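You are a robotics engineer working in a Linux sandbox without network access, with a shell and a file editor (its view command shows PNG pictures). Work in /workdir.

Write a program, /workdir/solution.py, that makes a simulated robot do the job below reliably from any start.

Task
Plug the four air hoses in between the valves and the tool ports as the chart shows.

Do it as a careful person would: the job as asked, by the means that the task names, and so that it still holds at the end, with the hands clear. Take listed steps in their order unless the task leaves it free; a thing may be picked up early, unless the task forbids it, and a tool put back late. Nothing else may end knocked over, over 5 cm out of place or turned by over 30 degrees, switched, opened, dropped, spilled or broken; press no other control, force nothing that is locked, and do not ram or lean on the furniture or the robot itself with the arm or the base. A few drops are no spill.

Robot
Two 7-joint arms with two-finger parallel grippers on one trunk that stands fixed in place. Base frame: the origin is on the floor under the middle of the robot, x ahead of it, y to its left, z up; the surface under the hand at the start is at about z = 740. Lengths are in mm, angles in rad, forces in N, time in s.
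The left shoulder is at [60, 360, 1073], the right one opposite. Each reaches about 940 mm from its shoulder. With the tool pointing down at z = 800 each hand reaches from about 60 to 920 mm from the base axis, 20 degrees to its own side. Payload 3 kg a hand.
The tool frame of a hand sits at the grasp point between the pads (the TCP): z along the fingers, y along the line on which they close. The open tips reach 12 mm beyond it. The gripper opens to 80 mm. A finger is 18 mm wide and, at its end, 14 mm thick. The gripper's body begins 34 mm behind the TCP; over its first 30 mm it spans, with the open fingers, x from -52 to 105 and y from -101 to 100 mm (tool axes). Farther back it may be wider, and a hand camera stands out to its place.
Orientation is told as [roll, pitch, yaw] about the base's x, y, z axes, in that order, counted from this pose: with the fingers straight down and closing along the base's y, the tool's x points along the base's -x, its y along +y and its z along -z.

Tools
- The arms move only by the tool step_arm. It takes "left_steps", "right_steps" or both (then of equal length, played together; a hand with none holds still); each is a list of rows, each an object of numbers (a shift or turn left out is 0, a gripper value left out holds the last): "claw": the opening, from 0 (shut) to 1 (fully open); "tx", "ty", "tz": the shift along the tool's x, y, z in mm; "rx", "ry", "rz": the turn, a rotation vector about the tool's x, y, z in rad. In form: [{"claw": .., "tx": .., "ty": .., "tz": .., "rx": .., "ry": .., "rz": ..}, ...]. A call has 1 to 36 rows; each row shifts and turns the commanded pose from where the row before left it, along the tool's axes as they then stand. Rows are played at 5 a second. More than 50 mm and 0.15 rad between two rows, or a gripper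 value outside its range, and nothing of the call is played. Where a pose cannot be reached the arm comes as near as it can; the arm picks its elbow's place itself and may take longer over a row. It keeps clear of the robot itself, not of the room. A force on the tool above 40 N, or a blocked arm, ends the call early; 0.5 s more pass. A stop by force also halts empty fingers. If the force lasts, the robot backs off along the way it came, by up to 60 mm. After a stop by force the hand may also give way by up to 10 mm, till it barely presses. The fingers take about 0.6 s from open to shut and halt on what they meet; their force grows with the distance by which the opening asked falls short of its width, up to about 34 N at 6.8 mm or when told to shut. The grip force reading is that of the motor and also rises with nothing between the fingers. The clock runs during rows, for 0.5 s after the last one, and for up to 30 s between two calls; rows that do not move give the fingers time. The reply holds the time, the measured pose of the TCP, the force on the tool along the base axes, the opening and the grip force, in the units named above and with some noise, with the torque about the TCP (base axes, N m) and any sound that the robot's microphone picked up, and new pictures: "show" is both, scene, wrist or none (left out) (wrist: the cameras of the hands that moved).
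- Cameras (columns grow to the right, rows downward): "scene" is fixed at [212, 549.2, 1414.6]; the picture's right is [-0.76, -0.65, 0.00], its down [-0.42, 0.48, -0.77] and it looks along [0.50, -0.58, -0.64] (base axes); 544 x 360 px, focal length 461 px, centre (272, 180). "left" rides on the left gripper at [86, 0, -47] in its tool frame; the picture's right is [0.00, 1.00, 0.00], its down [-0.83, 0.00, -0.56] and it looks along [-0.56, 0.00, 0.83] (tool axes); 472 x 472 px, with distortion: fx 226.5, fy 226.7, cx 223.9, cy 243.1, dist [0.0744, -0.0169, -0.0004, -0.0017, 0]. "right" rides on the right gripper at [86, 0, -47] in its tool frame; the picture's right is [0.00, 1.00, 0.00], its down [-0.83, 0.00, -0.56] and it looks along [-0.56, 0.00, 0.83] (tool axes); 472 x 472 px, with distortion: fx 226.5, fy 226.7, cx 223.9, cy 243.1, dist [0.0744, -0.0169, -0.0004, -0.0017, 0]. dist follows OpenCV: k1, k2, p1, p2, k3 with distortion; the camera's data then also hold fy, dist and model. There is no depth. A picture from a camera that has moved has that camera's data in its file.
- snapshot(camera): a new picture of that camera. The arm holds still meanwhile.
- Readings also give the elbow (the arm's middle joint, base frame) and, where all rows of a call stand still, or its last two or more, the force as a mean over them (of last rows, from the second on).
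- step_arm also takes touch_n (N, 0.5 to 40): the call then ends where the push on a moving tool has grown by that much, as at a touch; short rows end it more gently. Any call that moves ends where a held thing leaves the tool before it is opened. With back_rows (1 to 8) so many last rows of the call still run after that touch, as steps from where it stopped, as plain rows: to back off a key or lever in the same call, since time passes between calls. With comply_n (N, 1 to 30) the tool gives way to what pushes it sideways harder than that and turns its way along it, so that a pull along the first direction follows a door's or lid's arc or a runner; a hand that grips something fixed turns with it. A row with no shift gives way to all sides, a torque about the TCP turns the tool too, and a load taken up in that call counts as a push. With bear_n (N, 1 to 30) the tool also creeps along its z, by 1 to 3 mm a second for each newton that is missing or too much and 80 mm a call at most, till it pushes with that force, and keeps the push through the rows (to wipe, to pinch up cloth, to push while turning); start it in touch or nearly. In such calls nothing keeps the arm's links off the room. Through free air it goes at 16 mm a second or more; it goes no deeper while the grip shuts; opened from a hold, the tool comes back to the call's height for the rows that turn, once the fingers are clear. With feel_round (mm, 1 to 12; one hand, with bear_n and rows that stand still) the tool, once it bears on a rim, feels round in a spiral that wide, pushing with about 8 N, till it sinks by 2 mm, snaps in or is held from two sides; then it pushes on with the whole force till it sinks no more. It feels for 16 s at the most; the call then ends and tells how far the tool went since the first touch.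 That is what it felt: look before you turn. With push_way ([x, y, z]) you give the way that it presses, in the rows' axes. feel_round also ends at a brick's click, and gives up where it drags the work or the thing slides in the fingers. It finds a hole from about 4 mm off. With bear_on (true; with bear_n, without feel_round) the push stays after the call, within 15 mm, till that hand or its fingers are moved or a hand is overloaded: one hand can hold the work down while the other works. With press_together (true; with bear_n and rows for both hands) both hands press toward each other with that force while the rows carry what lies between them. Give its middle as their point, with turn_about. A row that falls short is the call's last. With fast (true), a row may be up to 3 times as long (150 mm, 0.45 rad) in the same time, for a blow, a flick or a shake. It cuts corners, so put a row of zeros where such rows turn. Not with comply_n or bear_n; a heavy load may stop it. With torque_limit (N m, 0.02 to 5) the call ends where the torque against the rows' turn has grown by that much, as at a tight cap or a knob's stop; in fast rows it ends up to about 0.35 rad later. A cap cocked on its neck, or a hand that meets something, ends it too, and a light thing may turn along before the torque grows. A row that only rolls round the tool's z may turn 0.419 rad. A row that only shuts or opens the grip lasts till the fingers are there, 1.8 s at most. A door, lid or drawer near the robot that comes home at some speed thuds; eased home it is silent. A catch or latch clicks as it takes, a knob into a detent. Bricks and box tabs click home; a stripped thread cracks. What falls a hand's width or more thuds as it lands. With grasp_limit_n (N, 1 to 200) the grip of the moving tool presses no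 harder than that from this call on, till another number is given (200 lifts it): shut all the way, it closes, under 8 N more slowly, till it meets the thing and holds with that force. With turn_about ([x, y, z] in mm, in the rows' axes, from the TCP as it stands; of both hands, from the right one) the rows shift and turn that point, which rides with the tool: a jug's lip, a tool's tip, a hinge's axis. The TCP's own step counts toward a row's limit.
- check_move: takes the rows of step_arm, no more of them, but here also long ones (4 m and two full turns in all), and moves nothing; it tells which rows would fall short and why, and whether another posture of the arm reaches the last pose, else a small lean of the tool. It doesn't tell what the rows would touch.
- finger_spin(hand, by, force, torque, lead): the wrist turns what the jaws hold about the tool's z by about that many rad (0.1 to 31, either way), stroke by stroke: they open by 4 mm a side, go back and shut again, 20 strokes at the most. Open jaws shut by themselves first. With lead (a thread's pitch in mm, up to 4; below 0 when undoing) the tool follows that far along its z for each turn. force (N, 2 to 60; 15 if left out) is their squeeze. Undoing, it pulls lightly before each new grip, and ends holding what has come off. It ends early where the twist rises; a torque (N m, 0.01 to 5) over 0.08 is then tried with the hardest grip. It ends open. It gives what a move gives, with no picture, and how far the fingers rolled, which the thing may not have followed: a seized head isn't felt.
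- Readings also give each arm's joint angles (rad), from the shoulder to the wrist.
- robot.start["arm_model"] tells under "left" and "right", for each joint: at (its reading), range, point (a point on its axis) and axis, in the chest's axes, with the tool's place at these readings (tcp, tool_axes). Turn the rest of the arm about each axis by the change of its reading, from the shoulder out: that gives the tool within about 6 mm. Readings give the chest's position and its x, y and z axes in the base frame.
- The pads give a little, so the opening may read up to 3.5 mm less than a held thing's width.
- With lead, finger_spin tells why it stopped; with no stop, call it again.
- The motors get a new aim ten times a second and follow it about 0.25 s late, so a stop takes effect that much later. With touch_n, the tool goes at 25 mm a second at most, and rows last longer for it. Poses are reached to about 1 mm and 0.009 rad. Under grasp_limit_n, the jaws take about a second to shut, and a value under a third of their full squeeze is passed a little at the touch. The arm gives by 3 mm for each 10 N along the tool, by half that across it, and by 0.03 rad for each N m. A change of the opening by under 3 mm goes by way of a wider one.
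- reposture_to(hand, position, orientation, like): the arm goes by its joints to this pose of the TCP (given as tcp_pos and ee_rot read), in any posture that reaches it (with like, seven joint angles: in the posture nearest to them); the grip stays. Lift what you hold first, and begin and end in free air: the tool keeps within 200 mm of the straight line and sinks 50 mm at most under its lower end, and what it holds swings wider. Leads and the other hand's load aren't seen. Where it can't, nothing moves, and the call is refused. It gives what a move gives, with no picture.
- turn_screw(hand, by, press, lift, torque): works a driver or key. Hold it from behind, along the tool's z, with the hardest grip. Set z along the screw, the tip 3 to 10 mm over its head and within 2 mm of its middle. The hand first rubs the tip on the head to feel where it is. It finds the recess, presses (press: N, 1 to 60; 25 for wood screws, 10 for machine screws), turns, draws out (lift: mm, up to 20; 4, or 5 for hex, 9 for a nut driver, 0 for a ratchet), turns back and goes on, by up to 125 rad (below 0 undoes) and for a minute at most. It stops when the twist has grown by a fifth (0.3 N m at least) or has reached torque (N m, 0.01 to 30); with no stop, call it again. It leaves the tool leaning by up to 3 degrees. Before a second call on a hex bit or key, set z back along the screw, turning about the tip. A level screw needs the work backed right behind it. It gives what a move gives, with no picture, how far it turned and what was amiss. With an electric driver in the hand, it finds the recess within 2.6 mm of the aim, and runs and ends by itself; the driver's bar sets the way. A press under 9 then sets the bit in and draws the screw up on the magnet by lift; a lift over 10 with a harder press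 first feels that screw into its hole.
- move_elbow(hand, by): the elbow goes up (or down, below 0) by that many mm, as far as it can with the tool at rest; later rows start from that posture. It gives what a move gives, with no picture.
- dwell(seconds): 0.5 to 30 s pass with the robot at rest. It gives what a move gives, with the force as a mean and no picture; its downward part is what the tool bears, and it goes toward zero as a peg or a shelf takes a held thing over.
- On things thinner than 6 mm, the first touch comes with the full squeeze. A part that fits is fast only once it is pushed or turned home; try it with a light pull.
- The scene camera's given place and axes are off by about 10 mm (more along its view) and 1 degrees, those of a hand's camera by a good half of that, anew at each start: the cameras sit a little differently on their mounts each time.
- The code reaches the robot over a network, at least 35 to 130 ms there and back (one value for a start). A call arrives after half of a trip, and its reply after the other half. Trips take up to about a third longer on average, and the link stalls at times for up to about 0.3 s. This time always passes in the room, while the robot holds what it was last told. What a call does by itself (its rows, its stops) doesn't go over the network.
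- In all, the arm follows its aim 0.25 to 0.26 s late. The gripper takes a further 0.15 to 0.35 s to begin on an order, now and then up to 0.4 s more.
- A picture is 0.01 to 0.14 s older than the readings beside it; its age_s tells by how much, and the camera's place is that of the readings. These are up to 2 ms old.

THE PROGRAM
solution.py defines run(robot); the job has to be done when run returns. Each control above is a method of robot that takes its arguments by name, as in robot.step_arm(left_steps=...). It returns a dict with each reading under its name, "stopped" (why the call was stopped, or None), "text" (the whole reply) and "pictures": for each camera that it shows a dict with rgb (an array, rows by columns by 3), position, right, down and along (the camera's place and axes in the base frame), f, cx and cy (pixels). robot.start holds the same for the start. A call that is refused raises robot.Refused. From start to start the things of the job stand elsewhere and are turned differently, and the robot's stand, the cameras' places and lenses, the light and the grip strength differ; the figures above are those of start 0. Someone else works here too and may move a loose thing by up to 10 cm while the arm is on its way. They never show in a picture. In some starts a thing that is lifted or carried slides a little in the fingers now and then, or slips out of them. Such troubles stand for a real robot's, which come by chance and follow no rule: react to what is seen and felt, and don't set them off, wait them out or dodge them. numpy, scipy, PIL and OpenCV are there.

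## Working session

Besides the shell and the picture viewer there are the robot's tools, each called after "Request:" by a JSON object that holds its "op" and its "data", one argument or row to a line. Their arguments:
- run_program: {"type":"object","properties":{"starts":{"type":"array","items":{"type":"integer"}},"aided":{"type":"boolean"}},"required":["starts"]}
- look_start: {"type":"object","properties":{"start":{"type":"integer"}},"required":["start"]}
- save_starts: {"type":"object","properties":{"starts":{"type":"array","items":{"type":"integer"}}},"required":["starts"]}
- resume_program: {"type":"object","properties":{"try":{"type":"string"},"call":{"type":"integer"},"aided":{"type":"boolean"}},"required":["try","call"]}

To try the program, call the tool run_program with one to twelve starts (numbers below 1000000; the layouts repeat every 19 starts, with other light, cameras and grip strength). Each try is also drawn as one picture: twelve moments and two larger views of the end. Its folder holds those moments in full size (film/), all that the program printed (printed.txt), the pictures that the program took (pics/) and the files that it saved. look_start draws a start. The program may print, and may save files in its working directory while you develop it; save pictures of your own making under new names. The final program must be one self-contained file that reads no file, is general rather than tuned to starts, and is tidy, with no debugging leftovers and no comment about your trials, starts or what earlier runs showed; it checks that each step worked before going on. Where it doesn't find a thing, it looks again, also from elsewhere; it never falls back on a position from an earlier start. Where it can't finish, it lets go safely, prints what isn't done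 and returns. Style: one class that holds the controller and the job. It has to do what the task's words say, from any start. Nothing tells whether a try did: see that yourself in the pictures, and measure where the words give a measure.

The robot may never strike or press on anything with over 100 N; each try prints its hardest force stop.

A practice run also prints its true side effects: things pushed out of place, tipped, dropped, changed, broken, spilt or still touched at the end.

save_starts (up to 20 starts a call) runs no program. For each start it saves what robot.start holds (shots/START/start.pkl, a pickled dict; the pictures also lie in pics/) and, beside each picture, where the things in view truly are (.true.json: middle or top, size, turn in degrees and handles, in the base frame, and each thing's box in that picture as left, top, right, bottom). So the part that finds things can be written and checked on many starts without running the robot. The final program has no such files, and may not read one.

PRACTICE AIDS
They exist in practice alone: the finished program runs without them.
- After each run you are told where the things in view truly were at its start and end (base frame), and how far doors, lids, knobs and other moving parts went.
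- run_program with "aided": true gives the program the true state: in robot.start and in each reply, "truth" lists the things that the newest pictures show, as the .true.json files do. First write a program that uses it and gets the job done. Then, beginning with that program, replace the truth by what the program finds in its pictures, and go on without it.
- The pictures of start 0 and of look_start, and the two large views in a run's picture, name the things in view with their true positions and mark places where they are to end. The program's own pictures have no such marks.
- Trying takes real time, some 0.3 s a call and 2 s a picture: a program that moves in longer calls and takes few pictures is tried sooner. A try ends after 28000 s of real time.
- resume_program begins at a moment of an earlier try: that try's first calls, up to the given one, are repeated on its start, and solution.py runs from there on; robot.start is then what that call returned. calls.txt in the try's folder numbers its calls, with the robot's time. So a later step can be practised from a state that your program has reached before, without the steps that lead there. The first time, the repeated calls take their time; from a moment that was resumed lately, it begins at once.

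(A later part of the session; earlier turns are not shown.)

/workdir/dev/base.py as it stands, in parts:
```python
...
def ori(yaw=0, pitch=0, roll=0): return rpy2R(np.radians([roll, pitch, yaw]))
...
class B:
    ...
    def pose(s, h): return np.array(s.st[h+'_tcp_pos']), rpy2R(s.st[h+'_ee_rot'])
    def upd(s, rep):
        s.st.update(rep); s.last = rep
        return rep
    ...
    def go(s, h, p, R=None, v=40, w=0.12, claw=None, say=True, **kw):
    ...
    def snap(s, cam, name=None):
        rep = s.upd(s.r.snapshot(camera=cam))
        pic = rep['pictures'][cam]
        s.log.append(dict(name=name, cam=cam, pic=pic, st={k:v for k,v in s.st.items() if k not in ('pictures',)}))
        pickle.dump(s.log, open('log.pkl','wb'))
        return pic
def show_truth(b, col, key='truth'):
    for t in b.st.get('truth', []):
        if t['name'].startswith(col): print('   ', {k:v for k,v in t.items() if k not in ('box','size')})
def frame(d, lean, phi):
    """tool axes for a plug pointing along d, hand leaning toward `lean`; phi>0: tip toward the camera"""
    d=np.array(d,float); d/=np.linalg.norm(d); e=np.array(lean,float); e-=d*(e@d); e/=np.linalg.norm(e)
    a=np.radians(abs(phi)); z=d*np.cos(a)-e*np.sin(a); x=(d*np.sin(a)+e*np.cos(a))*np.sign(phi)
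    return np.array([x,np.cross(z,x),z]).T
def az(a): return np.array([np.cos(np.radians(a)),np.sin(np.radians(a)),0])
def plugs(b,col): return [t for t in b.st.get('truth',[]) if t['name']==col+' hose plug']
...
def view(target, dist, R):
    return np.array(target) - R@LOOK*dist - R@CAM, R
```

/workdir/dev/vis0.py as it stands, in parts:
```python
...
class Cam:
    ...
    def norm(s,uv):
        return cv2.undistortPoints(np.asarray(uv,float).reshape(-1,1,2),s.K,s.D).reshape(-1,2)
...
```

```bash
cd /workdir; cat > dev/e7.py <<'EOF'
def run(robot):
    b = B(robot)
    p,R=b.pose('left')
    base=np.array([645.1,-18.0,827])
    for off in ((2.5,0),(-2.5,0),(0,3),(0,-3),(3,3),(-4,0)):
        q=base+[*off,0]
        for i in range(2): b.go('left', q, R, v=8, say=False)
        p0=b.pose('left')[0]; t0=b.st['clock']
        r=b.upd(robot.step_arm(left_steps=[{}]*4,bear_n=5,feel_round=5,push_way=list(R.T@[0,0,-1])))
        p1=b.pose('left')[0]; F=r['left_contact_force']; st=r['stopped']
        print([l for l in r['text'].split('\n') if not l.startswith(('left','right','chest'))],[k for k in r if k not in robot.start], r['clock']-t0)
        if r.get('heard'): break
        b.go('left', [*p1[:2],830], R, v=5, say=False)
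        b.snap('left'); t=max(plugs(b,'red'),key=lambda t:t['centre'][1])
        print(off,'from',p0-base,'to',p1-base,'F',F,st,r.get('heard'),'plug-tcp',t['centre']-b.pose('left')[0],t['tilt'])
    b.snap('left'); show_truth(b,'red hose'); print(b.pose('left')[0])
EOF
cat dev/base.py dev/e7.py > solution.py
```

```text
(no output)
```

Request:
{"op": "resume_program", "data": {
  "try": "runs/006_start0",
  "call": 24,
  "aided": true
}}

```text
start 0: the program ran to its end; ended at 80 s after 31 calls; force stops 0; side effects: ah red a is still touched; picture: runs/010_start0/film.png
truly, at the start (base frame, mm): blue air hose middle [722.0, -226.0, 762.0]; blue hose plug middle [600.0, -240.0, 748.0], turned -65.0 degrees; blue hose plug middle [623.0, -291.0, 748.0], turned -66.0 degrees; red air hose middle [784.0, 363.0, 744.0]; red hose plug middle [660.0, 347.0, 748.0], turned -70.0 degrees; red hose plug middle [680.0, 295.0, 748.0], turned -70.0 degrees; yellow air hose middle [788.0, 187.0, 744.0]; yellow hose plug middle [667.0, 218.0, 748.0], turned -91.0 degrees; yellow hose plug middle [666.0, 162.0, 748.0], turned -91.0 degrees; black air hose middle [843.0, -272.0, 744.0]; black hose plug middle [720.0, -253.0, 748.0], turned -86.0 degrees; black hose plug middle [724.0, -309.0, 748.0], turned -86.0 degrees
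truly, at the end (base frame, mm): blue air hose middle [722.0, -226.0, 762.0]; red air hose middle [651.0, -63.0, 926.0]; red hose plug middle [652.0, -20.0, 815.0], turned -102.0 degrees; red hose plug middle [647.0, -68.0, 797.0], turned -101.0 degrees; yellow air hose middle [788.0, 187.0, 744.0]; yellow hose plug middle [668.0, 218.0, 748.0], turned -92.0 degrees; yellow hose plug middle [666.0, 162.0, 748.0], turned -91.0 degrees; black air hose middle [843.0, -272.0, 744.0]; black hose plug middle [720.0, -253.0, 748.0], turned -86.0 degrees; black hose plug middle [724.0, -309.0, 748.0], turned -86.0 degrees; hose chart middle [1041.0, 81.0, 873.0], turned -85.0 degrees
'right_mean force', "left joints allow a turn about the tool's z of", 'the left tool went since the first touch', 'stopped in row 4 (left hand)'] 5.200000000000003
(0, 3) from [-0.5  3.5  0.4] to [ -1.    0.4 -10.2] F [0.3, -0.1, -0.1] stopped in row 4 (left hand): it sank and bears again, or is held from two sides; the commanded pose is now the measured one None plug-tcp [  8.   -2.3 -14.2] 0
['clock: 62.2', 'the left tool went since the first touch: [-1.7, 3.2, -7.7]', 'stopped in row 4 (left hand): it sank and bears again, or is held from two sides; the commanded pose is now the measured one'] ['left_mean force', 'right_mean force', "left joints allow a turn about the tool's z of", 'the left tool went since the first touch', 'stopped in row 4 (left hand)'] 6.0
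(0, -3) from [ 1.4 -2.8 -0.3] to [ -0.7   0.1 -11. ] F [1.6, 0.3, 0.6] stopped in row 4 (left hand): it sank and bears again, or is held from two sides; the commanded pose is now the measured one None plug-tcp [  7.8  -2.1 -13.9] 0
['clock: 70.3', 'the left tool went since the first touch: [-3.5, -2.9, -7.9]', 'stopped in row 4 (left hand): it sank and bears again, or is held from two sides; the commanded pose is now the measured one'] ['left_mean force', 'right_mean force', "left joints allow a turn about the tool's z of", 'the left tool went since the first touch', 'stopped in row 4 (left hand)'] 5.5
(3, 3) from [ 3.1  4.  -0.1] to [ -0.7   0.3 -11.1] F [0.7, -0.7, -0.2] stopped in row 4 (left hand): it sank and bears again, or is held from two sides; the commanded pose is now the measured one None plug-tcp [  7.8  -2.3 -14.1] 0
['clock: 78.8', 'the left tool went since the first touch: [2.8, -0.1, -8.1]', 'stopped in row 4 (left hand): it sank and bears again, or is held from two sides; the commanded pose is now the measured one'] ['left_mean force', 'right_mean force', "left joints allow a turn about the tool's z of", 'the left tool went since the first touch', 'stopped in row 4 (left hand)'] 5.799999999999997
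(-4, 0) from [-3.7  0.6  0. ] to [ -0.8   0.3 -11.1] F [1.0, -0.7, -0.2] stopped in row 4 (left hand): it sank and bears again, or is held from two sides; the commanded pose is now the measured one None plug-tcp [  7.7  -2.2 -14.3] 1
    {'name': 'red hose plug', 'centre': [652.0, -20.0, 815.0], 'yaw': -102.0, 'tilt': 1, 'foot_top_z': [791.0, 840.0]}
    {'name': 'red hose plug', 'centre': [647.0, -68.0, 797.0], 'yaw': -101.0, 'tilt': 7, 'foot_top_z': [772.0, 822.0]}
[644.3 -17.8 829.3]
```

```bash
cd /workdir
cat > dev/e8.py <<'EOF'
def run(robot):
    b = B(robot)
    for h,p,R in (('left',[652,40,830],frame([0,0,-1],az(160),48)),('left',[765,-164,830],frame([0,0,-1],az(80),48)),('right',[652,-140,830],frame([0,0,-1],az(205),48)),('right',[652,40,830],frame([0,0,-1],az(285),48))):
        rows=b.rows(h,[(p,R)],v=400,w=1)
        t=time.time(); r=robot.check_move(**{h+'_steps':rows}); print({k:v for k,v in r.items()},time.time()-t)
    b.go('right',[652,-140,950],frame([0,0,-1],az(205),48))
    r=b.go('right',[652,-140,850],frame([0,0,-1],az(205),55)); print([l for l in r['text'].split('\n') if not l.startswith(('left_','right_','chest'))])
    r=b.go('right',[652,-140,850],frame([0,0,-1],az(205),65)); print([l for l in r['text'].split('\n') if not l.startswith(('left_','right_','chest'))])
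    r=b.go('right',[652,-140,950],frame([0,0,-1],az(270),48),show='wrist'); print(r['pictures'].keys())
EOF
cat dev/base.py dev/e8.py > solution.py
```

```text
(no output)
```

Request:
{"op": "run_program", "data": {
  "starts": [0],
  "aided": true
}}

```text
start 0: the program ran to its end; ended at 7 s after 8 calls; force stops 0; side effects: none; picture: runs/011_start0/film.png
truly, at the start (base frame, mm): blue air hose middle [722.0, -226.0, 762.0]; blue hose plug middle [600.0, -240.0, 748.0], turned -65.0 degrees; blue hose plug middle [623.0, -291.0, 748.0], turned -66.0 degrees; red air hose middle [784.0, 363.0, 744.0]; red hose plug middle [660.0, 347.0, 748.0], turned -70.0 degrees; red hose plug middle [680.0, 295.0, 748.0], turned -70.0 degrees; yellow air hose middle [788.0, 187.0, 744.0]; yellow hose plug middle [667.0, 218.0, 748.0], turned -91.0 degrees; yellow hose plug middle [666.0, 162.0, 748.0], turned -91.0 degrees; black air hose middle [843.0, -272.0, 744.0]; black hose plug middle [720.0, -253.0, 748.0], turned -86.0 degrees; black hose plug middle [724.0, -309.0, 748.0], turned -86.0 degrees
truly, at the end (base frame, mm): blue air hose middle [722.0, -226.0, 762.0]; blue hose plug middle [600.0, -240.0, 748.0], turned -65.0 degrees; blue hose plug middle [623.0, -291.0, 748.0], turned -66.0 degrees; red air hose middle [784.0, 363.0, 744.0]; red hose plug middle [660.0, 347.0, 748.0], turned -70.0 degrees; red hose plug middle [680.0, 295.0, 748.0], turned -70.0 degrees; yellow air hose middle [788.0, 187.0, 744.0]; yellow hose plug middle [667.0, 218.0, 748.0], turned -91.0 degrees; yellow hose plug middle [666.0, 162.0, 748.0], turned -91.0 degrees; black air hose middle [843.0, -272.0, 744.0]; black hose plug middle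 [720.0, -253.0, 748.0], turned -86.0 degrees; black hose plug middle [724.0, -309.0, 748.0], turned -86.0 degrees
e': [784.0, 363.0, 744.0], 'corners': [[702.0, 303.0, 748.0], [865.0, 371.0, 743.0], [851.0, 408.0, 743.0], [683.0, 355.0, 748.0]], 'top_z': 748.0}, {'name': 'red hose plug', 'centre': [660.0, 347.0, 748.0], 'size': [18.0, 16.0, 48.0], 'yaw': -70.0, 'tilt': 90, 'foot_top_z': [740.0, 756.0]}, {'name': 'red hose plug', 'centre': [680.0, 295.0, 748.0], 'size': [18.0, 16.0, 48.0], 'yaw': -70.0, 'tilt': 90, 'foot_top_z': [740.0, 756.0]}, {'name': 'yellow air hose', 'centre': [788.0, 187.0, 744.0], 'corners': [[690.0, 162.0, 748.0], [866.0, 166.0, 743.0], [867.0, 205.0, 743.0], [691.0, 218.0, 748.0]], 'top_z': 748.0}, {'name': 'yellow hose plug', 'centre': [667.0, 218.0, 748.0], 'size': [18.0, 16.0, 48.0], 'yaw': -91.0, 'tilt': 90, 'foot_top_z': [740.0, 756.0]}, {'name': 'yellow hose plug', 'centre': [666.0, 162.0, 748.0], 'size': [18.0, 16.0, 48.0], 'yaw': -91.0, 'tilt': 90, 'foot_top_z': [740.0, 756.0]}, {'name': 'black air hose', 'centre': [843.0, -272.0, 744.0], 'corners': [[748.0, -307.0, 748.0], [923.0, -286.0, 743.0], [920.0, -248.0, 743.0], [744.0, -251.0, 748.0]], 'top_z': 748.0}, {'name': 'black hose plug', 'centre': [720.0, -253.0, 748.0], 'size': [18.0, 16.0, 48.0], 'yaw': -86.0, 'tilt': 90, 'foot_top_z': [740.0, 756.0]}, {'name': 'black hose plug', 'centre': [724.0, -309.0, 748.0], 'size': [18.0, 16.0, 48.0], 'yaw': -86.0, 'tilt': 90, 'foot_top_z': [740.0, 756.0]}], 'pictures': {}} 0.10190129280090332
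right go [ 652 -140  950] err [ 0.7 -0.5  0.6] [-0.17 -0.09 -0.12] F [-0.2, 0.1, -0.3] w 79.9 None J [-0.19  0.42  0.62  2.35  0.33 -0.42 -0.51]
right go [ 652 -140  850] err [ 0.8 -0.7 59. ] [-1.68  3.95 -0.12] F [0.2, 0.1, -0.8] w 79.9 None J [ 0.03  0.51  0.33  2.34  0.02 -0.57 -0.21]
['clock: 3.7', 'right hand out of reach, approached as far as the arm can: row 2 (row 2: joint 6 at its end (1 is at the shoulder); short by 25.0 mm and 0.035 rad)', "right joints allow a turn about the tool's z of: [2.269, -3.665]"]
right go [ 652 -140  850] err [ 0.7 -0.5 58.9] [-5.9  13.02 -0.11] F [0.8, -0.3, -0.7] w 79.9 None J [ 0.03  0.51  0.33  2.34  0.02 -0.57 -0.21]
['clock: 4.5', 'right hand out of reach, approached as far as the arm can: row 1 (row 1: joint 6 at its end (1 is at the shoulder); short by 20.0 mm and 0.087 rad)', "right joints allow a turn about the tool's z of: [2.269, -3.665]"]
right go [ 652 -140  950] err [-0.8  0.5 -0.9] [-0.21 -0.27  0.29] F [0.3, -0.1, -0.6] w 79.9 None J [-1.03  1.38  1.43  2.   -0.78  0.76 -0.99]
dict_keys(['right'])
```

```bash
cd /workdir; head -4 runs/011_start0/printed.txt | sed "s/'truth': \[.*\], 'pictures'/'pictures'/" | cut -c1-1100
```

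```text
{'stopped': None, 'text': 'every row is in reach', 'every row is in reach': '', 'pictures': {}} 0.12150025367736816
{'stopped': None, 'text': 'left hand would fall short: row 2 (row 2: the arm is stretched; short by 23.0 mm and 0.087 rad; no clear posture reaches the last pose from here)', 'left hand would fall short': 'row 2 (row 2: the arm is stretched; short by 23.0 mm and 0.087 rad; no clear posture reaches the last pose from here)', 'pictures': {}} 0.3086566925048828
{'stopped': None, 'text': 'every row is in reach', 'every row is in reach': '', 'pictures': {}} 0.2822237014770508
{'stopped': None, 'text': 'every row is in reach', 'every row is in reach': '', 'pictures': {}} 0.10190129280090332
```

```bash
cd /workdir
cat > dev/e9.py <<'EOF'
def run(robot):
    b = B(robot)
    def look(h,T,dist,yaw,pitch,name):
        p,R=view(T,dist,ori(yaw,pitch))
        rows=b.rows(h,[(p,R)],45,.14)+[{},{}]
        r=b.upd(robot.step_arm(**{h+'_steps':rows},show='wrist'))
        e=np.linalg.norm(b.pose(h)[0]-p)
        if e>5: print(name,h,'short',e)
        b.log.append(dict(name=name,cam=h,pic=r['pictures'][h],st={k:v for k,v in b.st.items() if k!='pictures'}))
    T=[710,-45,770]
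    b.go('right',[480,-430,1050],ori(0,0),say=False)
    for h,sg in (('left',1),('right',-1)):
        for yaw,pitch,dist in ((0,5,300),(sg*35,0,280),(-sg*70,0,270),(0,-25,270)):
            look(h,T,dist,yaw,pitch,'cal')
        if h=='left': look(h,[1020,30,870],430,0,-35,'chart')
        look(h,[730,-45+sg*330,745],340,0,15,'side')
        look(h,[730,-45+sg*330,745],330,-sg*40,10,'side')
        b.go(h,[480,sg*430,1050],ori(0,0),say=False)
    pickle.dump(b.log,open('log.pkl','wb'))
EOF
cat dev/base.py dev/e9.py > solution.py
```

```text
(no output)
```

Request:
{"op": "run_program", "data": {
  "starts": [0,2,3,4,9,11,12,13,17,18],
  "aided": true
}}

```text
start 0: the program ran to its end; ended at 40 s after 16 calls; force stops 0; side effects: none; picture: runs/012_start0/film.png
truly, at the start (base frame, mm): blue air hose middle [722.0, -226.0, 762.0]; blue hose plug middle [600.0, -240.0, 748.0], turned -65.0 degrees; blue hose plug middle [623.0, -291.0, 748.0], turned -66.0 degrees; red air hose middle [784.0, 363.0, 744.0]; red hose plug middle [660.0, 347.0, 748.0], turned -70.0 degrees; red hose plug middle [680.0, 295.0, 748.0], turned -70.0 degrees; yellow air hose middle [788.0, 187.0, 744.0]; yellow hose plug middle [667.0, 218.0, 748.0], turned -91.0 degrees; yellow hose plug middle [666.0, 162.0, 748.0], turned -91.0 degrees; black air hose middle [843.0, -272.0, 744.0]; black hose plug middle [720.0, -253.0, 748.0], turned -86.0 degrees; black hose plug middle [724.0, -309.0, 748.0], turned -86.0 degrees
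truly, at the end (base frame, mm): blue air hose middle [722.0, -226.0, 762.0]; blue hose plug middle [600.0, -240.0, 748.0], turned -65.0 degrees; blue hose plug middle [623.0, -291.0, 748.0], turned -66.0 degrees; red air hose middle [784.0, 363.0, 744.0]; red hose plug middle [660.0, 347.0, 748.0], turned -70.0 degrees; red hose plug middle [680.0, 295.0, 748.0], turned -70.0 degrees; yellow air hose middle [788.0, 187.0, 744.0]; yellow hose plug middle [667.0, 218.0, 748.0], turned -91.0 degrees; yellow hose plug middle [666.0, 162.0, 748.0], turned -91.0 degrees; black air hose middle [843.0, -272.0, 744.0]; black hose plug middle [720.0, -253.0, 748.0], turned -86.0 degrees; black hose plug middle [724.0, -309.0, 748.0], turned -86.0 degrees

start 2: the program ran to its end; ended at 42 s after 16 calls; force stops 0; side effects: none; picture: runs/012_start2/film.png
truly, at the start (base frame, mm): blue air hose middle [850.0, -489.0, 744.0]; blue hose plug middle [764.0, -399.0, 748.0], turned -123.0 degrees; blue hose plug middle [734.0, -446.0, 748.0], turned -123.0 degrees; red air hose middle [738.0, 294.0, 744.0]; red hose plug middle [614.0, 300.0, 748.0], turned -80.0 degrees; red hose plug middle [624.0, 245.0, 748.0], turned -80.0 degrees; yellow air hose middle [803.0, 153.0, 744.0]; yellow hose plug middle [698.0, 217.0, 748.0], turned -108.0 degrees; yellow hose plug middle [678.0, 165.0, 748.0], turned -108.0 degrees; black air hose middle [789.0, -333.0, 744.0]; black hose plug middle [678.0, -277.0, 748.0], turned -104.0 degrees; black hose plug middle [665.0, -331.0, 748.0], turned -104.0 degrees
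truly, at the end (base frame, mm): blue air hose middle [850.0, -489.0, 744.0]; blue hose plug middle [764.0, -399.0, 748.0], turned -123.0 degrees; blue hose plug middle [734.0, -446.0, 748.0], turned -123.0 degrees; red air hose middle [738.0, 294.0, 744.0]; red hose plug middle [614.0, 300.0, 748.0], turned -80.0 degrees; red hose plug middle [624.0, 245.0, 748.0], turned -80.0 degrees; yellow air hose middle [803.0, 153.0, 744.0]; yellow hose plug middle [698.0, 217.0, 748.0], turned -108.0 degrees; yellow hose plug middle [678.0, 165.0, 748.0], turned -108.0 degrees; black air hose middle [789.0, -333.0, 744.0]; black hose plug middle [678.0, -277.0, 748.0], turned -104.0 degrees; black hose plug middle [665.0, -331.0, 748.0], turned -104.0 degrees
chart left short 5.4201990184779385
side left short 5.553042161321825

start 3: the program ran to its end; ended at 41 s after 16 calls; force stops 0; side effects: none; picture: runs/012_start3/film.png
truly, at the start (base frame, mm): blue air hose middle [738.0, -401.0, 749.0]; blue hose plug middle [621.0, -421.0, 749.0], turned 92.0 degrees; blue hose plug middle [630.0, -450.0, 750.0], turned 123.0 degrees; red air hose middle [847.0, 216.0, 744.0]; red hose plug middle [764.0, 308.0, 748.0], turned -125.0 degrees; red hose plug middle [732.0, 262.0, 748.0], turned -125.0 degrees; yellow air hose middle [739.0, 247.0, 751.0]; yellow hose plug middle [621.0, 266.0, 748.0], turned -91.0 degrees; yellow hose plug middle [620.0, 209.0, 748.0], turned -91.0 degrees; black air hose middle [773.0, -340.0, 746.0]; black hose plug middle [695.0, -244.0, 748.0], turned -128.0 degrees; black hose plug middle [664.0, -282.0, 749.0], turned -131.0 degrees
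truly, at the end (base frame, mm): blue air hose middle [738.0, -401.0, 749.0]; blue hose plug middle [621.0, -421.0, 749.0], turned 92.0 degrees; blue hose plug middle [630.0, -450.0, 750.0], turned 123.0 degrees; red air hose middle [847.0, 216.0, 744.0]; red hose plug middle [764.0, 308.0, 748.0], turned -125.0 degrees; red hose plug middle [732.0, 262.0, 748.0], turned -125.0 degrees; yellow air hose middle [739.0, 247.0, 751.0]; yellow hose plug middle [621.0, 266.0, 748.0], turned -91.0 degrees; yellow hose plug middle [620.0, 209.0, 748.0], turned -91.0 degrees; black air hose middle [773.0, -340.0, 746.0]; black hose plug middle [695.0, -244.0, 748.0], turned -128.0 degrees; black hose plug middle [664.0, -282.0, 749.0], turned -131.0 degrees

start 4: the program ran to its end; ended at 40 s after 16 calls; force stops 0; side effects: none; picture: runs/012_start4/film.png
truly, at the start (base frame, mm): blue air hose middle [716.0, -236.0, 762.0]; blue hose plug middle [597.0, -261.0, 748.0], turned -63.0 degrees; blue hose plug middle [622.0, -311.0, 748.0], turned -63.0 degrees; red air hose middle [703.0, 208.0, 744.0]; red hose plug middle [581.0, 233.0, 748.0], turned -89.0 degrees; red hose plug middle [583.0, 177.0, 748.0], turned -88.0 degrees; yellow air hose middle [785.0, 143.0, 746.0]; yellow hose plug middle [683.0, 208.0, 748.0], turned -115.0 degrees; yellow hose plug middle [659.0, 157.0, 748.0], turned -115.0 degrees; black air hose middle [829.0, -295.0, 744.0]; black hose plug middle [708.0, -268.0, 748.0], turned -89.0 degrees; black hose plug middle [708.0, -324.0, 748.0], turned -89.0 degrees
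truly, at the end (base frame, mm): blue air hose middle [716.0, -236.0, 762.0]; blue hose plug middle [597.0, -261.0, 748.0], turned -63.0 degrees; blue hose plug middle [622.0, -311.0, 748.0], turned -63.0 degrees; red air hose middle [703.0, 208.0, 744.0]; red hose plug middle [581.0, 233.0, 748.0], turned -89.0 degrees; red hose plug middle [583.0, 177.0, 748.0], turned -88.0 degrees; yellow air hose middle [785.0, 143.0, 746.0]; yellow hose plug middle [683.0, 208.0, 748.0], turned -115.0 degrees; yellow hose plug middle [659.0, 157.0, 748.0], turned -115.0 degrees; black air hose middle [829.0, -295.0, 744.0]; black hose plug middle [708.0, -268.0, 748.0], turned -89.0 degrees; black hose plug middle [708.0, -324.0, 748.0], turned -89.0 degrees

start 9: the program ran to its end; ended at 42 s after 16 calls; force stops 0; side effects: none; picture: runs/012_start9/film.png
truly, at the start (base frame, mm): blue air hose middle [710.0, -335.0, 744.0]; blue hose plug middle [626.0, -237.0, 748.0], turned -110.0 degrees; blue hose plug middle [607.0, -290.0, 748.0], turned -110.0 degrees; red air hose middle [845.0, 304.0, 744.0]; red hose plug middle [721.0, 311.0, 748.0], turned -80.0 degrees; red hose plug middle [730.0, 256.0, 748.0], turned -80.0 degrees; yellow air hose middle [738.0, 153.0, 744.0]; yellow hose plug middle [632.0, 212.0, 748.0], turned -112.0 degrees; yellow hose plug middle [612.0, 160.0, 748.0], turned -112.0 degrees; black air hose middle [852.0, -259.0, 744.0]; black hose plug middle [728.0, -263.0, 748.0], turned -75.0 degrees; black hose plug middle [742.0, -317.0, 748.0], turned -75.0 degrees
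truly, at the end (base frame, mm): blue air hose middle [710.0, -335.0, 744.0]; blue hose plug middle [626.0, -237.0, 748.0], turned -110.0 degrees; blue hose plug middle [607.0, -290.0, 748.0], turned -110.0 degrees; red air hose middle [845.0, 304.0, 744.0]; red hose plug middle [721.0, 311.0, 748.0], turned -80.0 degrees; red hose plug middle [730.0, 256.0, 748.0], turned -80.0 degrees; yellow air hose middle [738.0, 153.0, 744.0]; yellow hose plug middle [632.0, 212.0, 748.0], turned -112.0 degrees; yellow hose plug middle [612.0, 160.0, 748.0], turned -112.0 degrees; black air hose middle [852.0, -259.0, 744.0]; black hose plug middle [728.0, -263.0, 748.0], turned -75.0 degrees; black hose plug middle [742.0, -317.0, 748.0], turned -75.0 degrees

start 11: the program ran to its end; ended at 40 s after 16 calls; force stops 0; side effects: none; picture: runs/012_start11/film.png
truly, at the start (base frame, mm): blue air hose middle [858.0, -337.0, 744.0]; blue hose plug middle [735.0, -360.0, 748.0], turned -66.0 degrees; blue hose plug middle [758.0, -411.0, 748.0], turned -66.0 degrees; red air hose middle [751.0, 288.0, 744.0]; red hose plug middle [654.0, 365.0, 748.0], turned -115.0 degrees; red hose plug middle [630.0, 315.0, 748.0], turned -116.0 degrees; yellow air hose middle [759.0, 213.0, 747.0]; yellow hose plug middle [644.0, 173.0, 748.0], turned -59.0 degrees; yellow hose plug middle [660.0, 139.0, 748.0], turned -65.0 degrees; black air hose middle [712.0, -391.0, 751.0]; black hose plug middle [624.0, -306.0, 749.0], turned -120.0 degrees; black hose plug middle [594.0, -355.0, 749.0], turned -121.0 degrees
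truly, at the end (base frame, mm): blue air hose middle [858.0, -337.0, 744.0]; blue hose plug middle [735.0, -360.0, 748.0], turned -66.0 degrees; blue hose plug middle [758.0, -411.0, 748.0], turned -66.0 degrees; red air hose middle [751.0, 288.0, 744.0]; red hose plug middle [654.0, 365.0, 748.0], turned -115.0 degrees; red hose plug middle [630.0, 315.0, 748.0], turned -116.0 degrees; yellow air hose middle [759.0, 213.0, 747.0]; yellow hose plug middle [644.0, 173.0, 748.0], turned -59.0 degrees; yellow hose plug middle [660.0, 139.0, 748.0], turned -65.0 degrees; black air hose middle [712.0, -391.0, 751.0]; black hose plug middle [624.0, -306.0, 749.0], turned -120.0 degrees; black hose plug middle [594.0, -355.0, 749.0], turned -121.0 degrees

start 12: the program ran to its end; ended at 40 s after 16 calls; force stops 0; side effects: none; picture: runs/012_start12/film.png
truly, at the start (base frame, mm): blue air hose middle [728.0, -290.0, 749.0]; blue hose plug middle [608.0, -257.0, 748.0], turned -87.0 degrees; blue hose plug middle [610.0, -313.0, 748.0], turned -87.0 degrees; red air hose middle [761.0, 403.0, 744.0]; red hose plug middle [647.0, 353.0, 748.0], turned -53.0 degrees; red hose plug middle [680.0, 308.0, 748.0], turned -53.0 degrees; yellow air hose middle [728.0, 153.0, 744.0]; yellow hose plug middle [630.0, 218.0, 748.0], turned -121.0 degrees; yellow hose plug middle [602.0, 170.0, 748.0], turned -120.0 degrees; black air hose middle [835.0, -316.0, 744.0]; black hose plug middle [723.0, -262.0, 748.0], turned -103.0 degrees; black hose plug middle [711.0, -317.0, 748.0], turned -103.0 degrees
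truly, at the end (base frame, mm): blue air hose middle [728.0, -290.0, 749.0]; blue hose plug middle [608.0, -257.0, 748.0], turned -87.0 degrees; blue hose plug middle [610.0, -313.0, 748.0], turned -87.0 degrees; red air hose middle [761.0, 403.0, 744.0]; red hose plug middle [647.0, 353.0, 748.0], turned -53.0 degrees; red hose plug middle [680.0, 308.0, 748.0], turned -53.0 degrees; yellow air hose middle [728.0, 153.0, 744.0]; yellow hose plug middle [630.0, 218.0, 748.0], turned -121.0 degrees; yellow hose plug middle [602.0, 170.0, 748.0], turned -120.0 degrees; black air hose middle [835.0, -316.0, 744.0]; black hose plug middle [723.0, -262.0, 748.0], turned -103.0 degrees; black hose plug middle [711.0, -317.0, 748.0], turned -103.0 degrees

start 13: the program ran to its end; ended at 40 s after 16 calls; force stops 0; side effects: none; picture: runs/012_start13/film.png
truly, at the start (base frame, mm): blue air hose middle [722.0, -325.0, 746.0]; blue hose plug middle [621.0, -246.0, 748.0], turned -106.0 degrees; blue hose plug middle [606.0, -300.0, 748.0], turned -106.0 degrees; red air hose middle [831.0, 226.0, 746.0]; red hose plug middle [747.0, 315.0, 748.0], turned -124.0 degrees; red hose plug middle [723.0, 284.0, 749.0], turned -130.0 degrees; yellow air hose middle [768.0, 215.0, 744.0]; yellow hose plug middle [646.0, 242.0, 748.0], turned -90.0 degrees; yellow hose plug middle [647.0, 186.0, 748.0], turned -90.0 degrees; black air hose middle [837.0, -301.0, 744.0]; black hose plug middle [715.0, -279.0, 748.0], turned -87.0 degrees; black hose plug middle [717.0, -335.0, 748.0], turned -87.0 degrees
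truly, at the end (base frame, mm): blue air hose middle [722.0, -325.0, 746.0]; blue hose plug middle [621.0, -246.0, 748.0], turned -106.0 degrees; blue hose plug middle [606.0, -300.0, 748.0], turned -106.0 degrees; red air hose middle [831.0, 226.0, 746.0]; red hose plug middle [747.0, 315.0, 748.0], turned -124.0 degrees; red hose plug middle [723.0, 284.0, 749.0], turned -130.0 degrees; yellow air hose middle [768.0, 215.0, 744.0]; yellow hose plug middle [646.0, 242.0, 748.0], turned -90.0 degrees; yellow hose plug middle [647.0, 186.0, 748.0], turned -90.0 degrees; black air hose middle [837.0, -301.0, 744.0]; black hose plug middle [715.0, -279.0, 748.0], turned -87.0 degrees; black hose plug middle [717.0, -335.0, 748.0], turned -87.0 degrees

start 17: the program ran to its end; ended at 41 s after 16 calls; force stops 0; side effects: none; picture: runs/012_start17/film.png
truly, at the start (base frame, mm): blue air hose middle [719.0, -279.0, 751.0]; blue hose plug middle [596.0, -294.0, 748.0], turned -66.0 degrees; blue hose plug middle [619.0, -346.0, 748.0], turned -67.0 degrees; red air hose middle [741.0, 252.0, 744.0]; red hose plug middle [627.0, 302.0, 748.0], turned -101.0 degrees; red hose plug middle [616.0, 247.0, 748.0], turned -101.0 degrees; yellow air hose middle [791.0, 151.0, 744.0]; yellow hose plug middle [670.0, 172.0, 748.0], turned -86.0 degrees; yellow hose plug middle [670.0, 117.0, 748.0], turned -86.0 degrees; black air hose middle [830.0, -270.0, 744.0]; black hose plug middle [707.0, -253.0, 748.0], turned -85.0 degrees; black hose plug middle [712.0, -309.0, 748.0], turned -85.0 degrees
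truly, at the end (base frame, mm): blue air hose middle [719.0, -279.0, 751.0]; blue hose plug middle [596.0, -294.0, 748.0], turned -66.0 degrees; blue hose plug middle [619.0, -346.0, 748.0], turned -67.0 degrees; red air hose middle [741.0, 252.0, 744.0]; red hose plug middle [627.0, 302.0, 748.0], turned -101.0 degrees; red hose plug middle [616.0, 247.0, 748.0], turned -101.0 degrees; yellow air hose middle [791.0, 151.0, 744.0]; yellow hose plug middle [670.0, 172.0, 748.0], turned -86.0 degrees; yellow hose plug middle [670.0, 117.0, 748.0], turned -86.0 degrees; black air hose middle [830.0, -270.0, 744.0]; black hose plug middle [707.0, -253.0, 748.0], turned -85.0 degrees; black hose plug middle [712.0, -309.0, 748.0], turned -85.0 degrees

start 18: the program ran to its end; ended at 41 s after 16 calls; force stops 0; side effects: none; picture: runs/012_start18/film.png
truly, at the start (base frame, mm): blue air hose middle [715.0, -356.0, 744.0]; blue hose plug middle [591.0, -330.0, 748.0], turned -85.0 degrees; blue hose plug middle [596.0, -386.0, 748.0], turned -85.0 degrees; red air hose middle [723.0, 210.0, 744.0]; red hose plug middle [614.0, 269.0, 748.0], turned -106.0 degrees; red hose plug middle [599.0, 216.0, 748.0], turned -106.0 degrees; yellow air hose middle [725.0, 129.0, 760.0]; yellow hose plug middle [611.0, 173.0, 750.0], turned -98.0 degrees; yellow hose plug middle [605.0, 115.0, 749.0], turned -98.0 degrees; black air hose middle [818.0, -298.0, 744.0]; black hose plug middle [699.0, -263.0, 748.0], turned -93.0 degrees; black hose plug middle [695.0, -319.0, 748.0], turned -93.0 degrees
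truly, at the end (base frame, mm): blue air hose middle [715.0, -356.0, 744.0]; blue hose plug middle [591.0, -330.0, 748.0], turned -85.0 degrees; blue hose plug middle [596.0, -386.0, 748.0], turned -85.0 degrees; red air hose middle [723.0, 210.0, 744.0]; red hose plug middle [614.0, 269.0, 748.0], turned -106.0 degrees; red hose plug middle [599.0, 216.0, 748.0], turned -106.0 degrees; yellow air hose middle [725.0, 129.0, 760.0]; yellow hose plug middle [611.0, 173.0, 750.0], turned -98.0 degrees; yellow hose plug middle [605.0, 115.0, 749.0], turned -98.0 degrees; black air hose middle [818.0, -298.0, 744.0]; black hose plug middle [699.0, -263.0, 748.0], turned -93.0 degrees; black hose plug middle [695.0, -319.0, 748.0], turned -93.0 degrees
```

```bash
cd /workdir; ls; ls dev runs; cat dev/base.py; cat dev/vis0.py
```

```text
dev
pics
runs
shots
solution.py
start0
tmp
dev:
base.py
e1.py
e2.py
e3.py
e4.py
e5.py
e6.py
e7.py
e8.py
e9.py
ik.py
mont.py
vis0.py

runs:
002_start1
003_start0
004_start0
005_start0
006_start0
007_start0
008_start0
009_start0
010_start0
011_start0
012_start0
012_start11
012_start12
012_start13
012_start17
012_start18
012_start2
012_start3
012_start4
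012_start9
import numpy as np, cv2, pickle, time
from scipy.spatial.transform import Rotation as Rot
HOME = np.diag([-1.0, 1.0, -1.0])
def rpy2R(r): return Rot.from_euler('xyz', r).as_matrix() @ HOME
def R2rpy(R): return Rot.from_matrix(R @ HOME.T).as_euler('xyz')
def ori(yaw=0, pitch=0, roll=0): return rpy2R(np.radians([roll, pitch, yaw]))
np.set_printoptions(precision=2, suppress=True, linewidth=200)
class B:
    def __init__(s, robot):
        s.r = robot; s.st = dict(robot.start); s.n = 0; s.log=[]
    def pose(s, h): return np.array(s.st[h+'_tcp_pos']), rpy2R(s.st[h+'_ee_rot'])
    def upd(s, rep):
        s.st.update(rep); s.last = rep
        return rep
    def rows(s, h, way, v=40, w=0.12, claw=None):
        p, R = s.pose(h); rows = []
        for p1, R1 in way:
            p1 = np.array(p1, float)
            rv = Rot.from_matrix(R.T @ R1).as_rotvec()
            n = max(1, int(np.ceil(max(np.linalg.norm(p1-p)/v, np.linalg.norm(rv)/w))))
            d = (p1-p)/n
            for i in range(n):
                t = R.T @ d
                row = dict(tx=t[0], ty=t[1], tz=t[2], rx=rv[0]/n, ry=rv[1]/n, rz=rv[2]/n)
                row = {k: float(x) for k, x in row.items()}
                if claw is not None: row['claw'] = claw
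                rows.append(row); R = R @ Rot.from_rotvec(rv/n).as_matrix()
            p = p1
        return rows
    def go(s, h, p, R=None, v=40, w=0.12, claw=None, say=True, **kw):
        if R is None: R = s.pose(h)[1]
        rows = s.rows(h, [(p, R)], v, w, claw)
        for i in range(0, len(rows), 36):
            rep = s.upd(s.r.step_arm(**{h+'_steps': rows[i:i+36]}, **kw))
            if rep['stopped']: break
        q, Q = s.pose(h)
        if say: print(h, 'go', np.array(p), 'err', q-np.array(p), np.degrees(Rot.from_matrix(Q@R.T).as_rotvec()), 'F', rep[h+'_contact_force'], 'w', rep[h+'_width'], rep['stopped'], 'J', np.array(rep[h+'_joint angles']))
        return rep
    def grip(s, h, c, n=4, **kw):
        rep = s.upd(s.r.step_arm(**{h+'_steps': [dict(claw=c)]*n}, **kw))
        print(h, 'grip', rep[h+'_width'], rep[h+'_finger_force'], rep[h+'_contact_force'], rep['stopped'])
        return rep
    def snap(s, cam, name=None):
        rep = s.upd(s.r.snapshot(camera=cam))
        pic = rep['pictures'][cam]
        s.log.append(dict(name=name, cam=cam, pic=pic, st={k:v for k,v in s.st.items() if k not in ('pictures',)}))
        pickle.dump(s.log, open('log.pkl','wb'))
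        return pic
def show_truth(b, col, key='truth'):
    for t in b.st.get('truth', []):
        if t['name'].startswith(col): print('   ', {k:v for k,v in t.items() if k not in ('box','size')})
def frame(d, lean, phi):
    """tool axes for a plug pointing along d, hand leaning toward `lean`; phi>0: tip toward the camera"""
    d=np.array(d,float); d/=np.linalg.norm(d); e=np.array(lean,float); e-=d*(e@d); e/=np.linalg.norm(e)
    a=np.radians(abs(phi)); z=d*np.cos(a)-e*np.sin(a); x=(d*np.sin(a)+e*np.cos(a))*np.sign(phi)
    return np.array([x,np.cross(z,x),z]).T
def az(a): return np.array([np.cos(np.radians(a)),np.sin(np.radians(a)),0])
def plugs(b,col): return [t for t in b.st.get('truth',[]) if t['name']==col+' hose plug']
CAM = np.array([86,0,-47.]); LOOK = np.array([-0.5624,0,0.8269])
def view(target, dist, R):
    return np.array(target) - R@LOOK*dist - R@CAM, R
import sys; sys.path.insert(0,'/workdir/dev')
from base import *
from scipy.optimize import least_squares
from scipy.ndimage import map_coordinates
class Cam:
    def __init__(s,pic,x=np.zeros(6)):
        s.pic=pic; s.rgb=pic['rgb']
        R=np.array([pic['right'],pic['down'],pic['along']]).T
        u,_,v=np.linalg.svd(R); s.R0=u@v; s.p0=np.array(pic['position'],float)
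        s.K=np.array([[pic['f'],0,pic['cx']],[0,pic.get('fy',pic['f']),pic['cy']],[0,0,1]]); s.D=np.array(pic.get('dist',np.zeros(5)),float)
        s.set(x)
    def set(s,x):
        s.p=s.p0+s.R0@x[:3]; s.R=s.R0@Rot.from_rotvec(x[3:6]).as_matrix(); return s
    def proj(s,P):
        P=np.asarray(P,float); q=(P-s.p)@s.R; x=q[...,0]/q[...,2]; y=q[...,1]/q[...,2]
        k1,k2,p1,p2,k3=s.D; r=x*x+y*y; f=1+r*(k1+r*(k2+r*k3))
        return np.stack([(x*f+2*p1*x*y+p2*(r+2*x*x))*s.K[0,0]+s.K[0,2],(y*f+p1*(r+2*y*y)+2*p2*x*y)*s.K[1,1]+s.K[1,2]],-1)
    def norm(s,uv):
        return cv2.undistortPoints(np.asarray(uv,float).reshape(-1,1,2),s.K,s.D).reshape(-1,2)
    def ray(s,uv):
        n=s.norm(uv); d=np.c_[n,np.ones(len(n))]@s.R.T; return d/np.linalg.norm(d,axis=1)[:,None]
    def onz(s,uv,z):
        d=s.ray(uv); return s.p+d*((z-s.p[2])/d[:,2])[:,None]
    def ortho(s,z,x0,x1,y0,y1,res=0.5):
        X,Y=np.meshgrid(np.arange(x1,x0,-res),np.arange(y1,y0,-res),indexing='ij')
        uv=s.proj(np.stack([X,Y,np.full_like(X,z)],-1)).astype(np.float32)
        return cv2.remap(s.rgb,uv[...,0],uv[...,1],cv2.INTER_CUBIC)
def tri(cams,uvs):
    A=np.zeros((3,3));b=np.zeros(3)
    for c,uv in zip(cams,uvs):
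        d=c.ray([uv])[0]; M=np.eye(3)-np.outer(d,d); A+=M; b+=M@c.p
    return np.linalg.solve(A,b)
def quads(cam):
    g=cam.rgb.min(2).astype(np.float32); out=[]
    for t in range(50,220,15):
        cs,_=cv2.findContours((g>t).astype(np.uint8),cv2.RETR_CCOMP,cv2.CHAIN_APPROX_NONE)
        for c in cs:
            a=cv2.contourArea(c,True)
            if not 250<-a<12000: continue
            hull=cv2.convexHull(c)
            if -a<0.9*cv2.contourArea(hull): continue
            q=cv2.approxPolyDP(hull,0.025*cv2.arcLength(hull,True),True).reshape(-1,2).astype(float)
            if len(q)!=4 or q.min()<4 or q.max()>467: continue
            if cv2.contourArea(q.astype(np.float32))<0.9*cv2.contourArea(hull): continue
            if any(np.linalg.norm(q.mean(0)-o.mean(0))<6 for o in out): continue
            out.append(q)
    res=[]
    for q in out:
        for it in range(2):
            lines=[]
            for i in range(4):
                a,b=q[i],q[(i+1)%4]; d=(b-a)/np.linalg.norm(b-a); n=np.array([d[1],-d[0]])
                if n@(a-q.mean(0))<0:n=-n
                P=a+np.linspace(.15,.85,12)[:,None]*(b-a); o=np.arange(-2.5,2.51,.25)
                S=P[:,None]+o[None,:,None]*n
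                v=map_coordinates(g,[S[...,1],S[...,0]],order=3 if 0 else 1)
                gr=np.maximum(v[:,:-1]-v[:,1:],0)**2; off=(gr*(o[:-1]+.125)).sum(1)/(gr.sum(1)+1e-9)
                E=cam.norm(P+off[:,None]*n); m=E.mean(0); nn=np.linalg.svd(E-m)[2][1]; lines.append([*nn,-nn@m])
            c=np.array([np.cross(lines[i-1],lines[i]) for i in range(4)]); c=c/c[:,2:]
            q=cam.proj(cam.p+c@cam.R.T*100)
        res.append(q)
    return res
```

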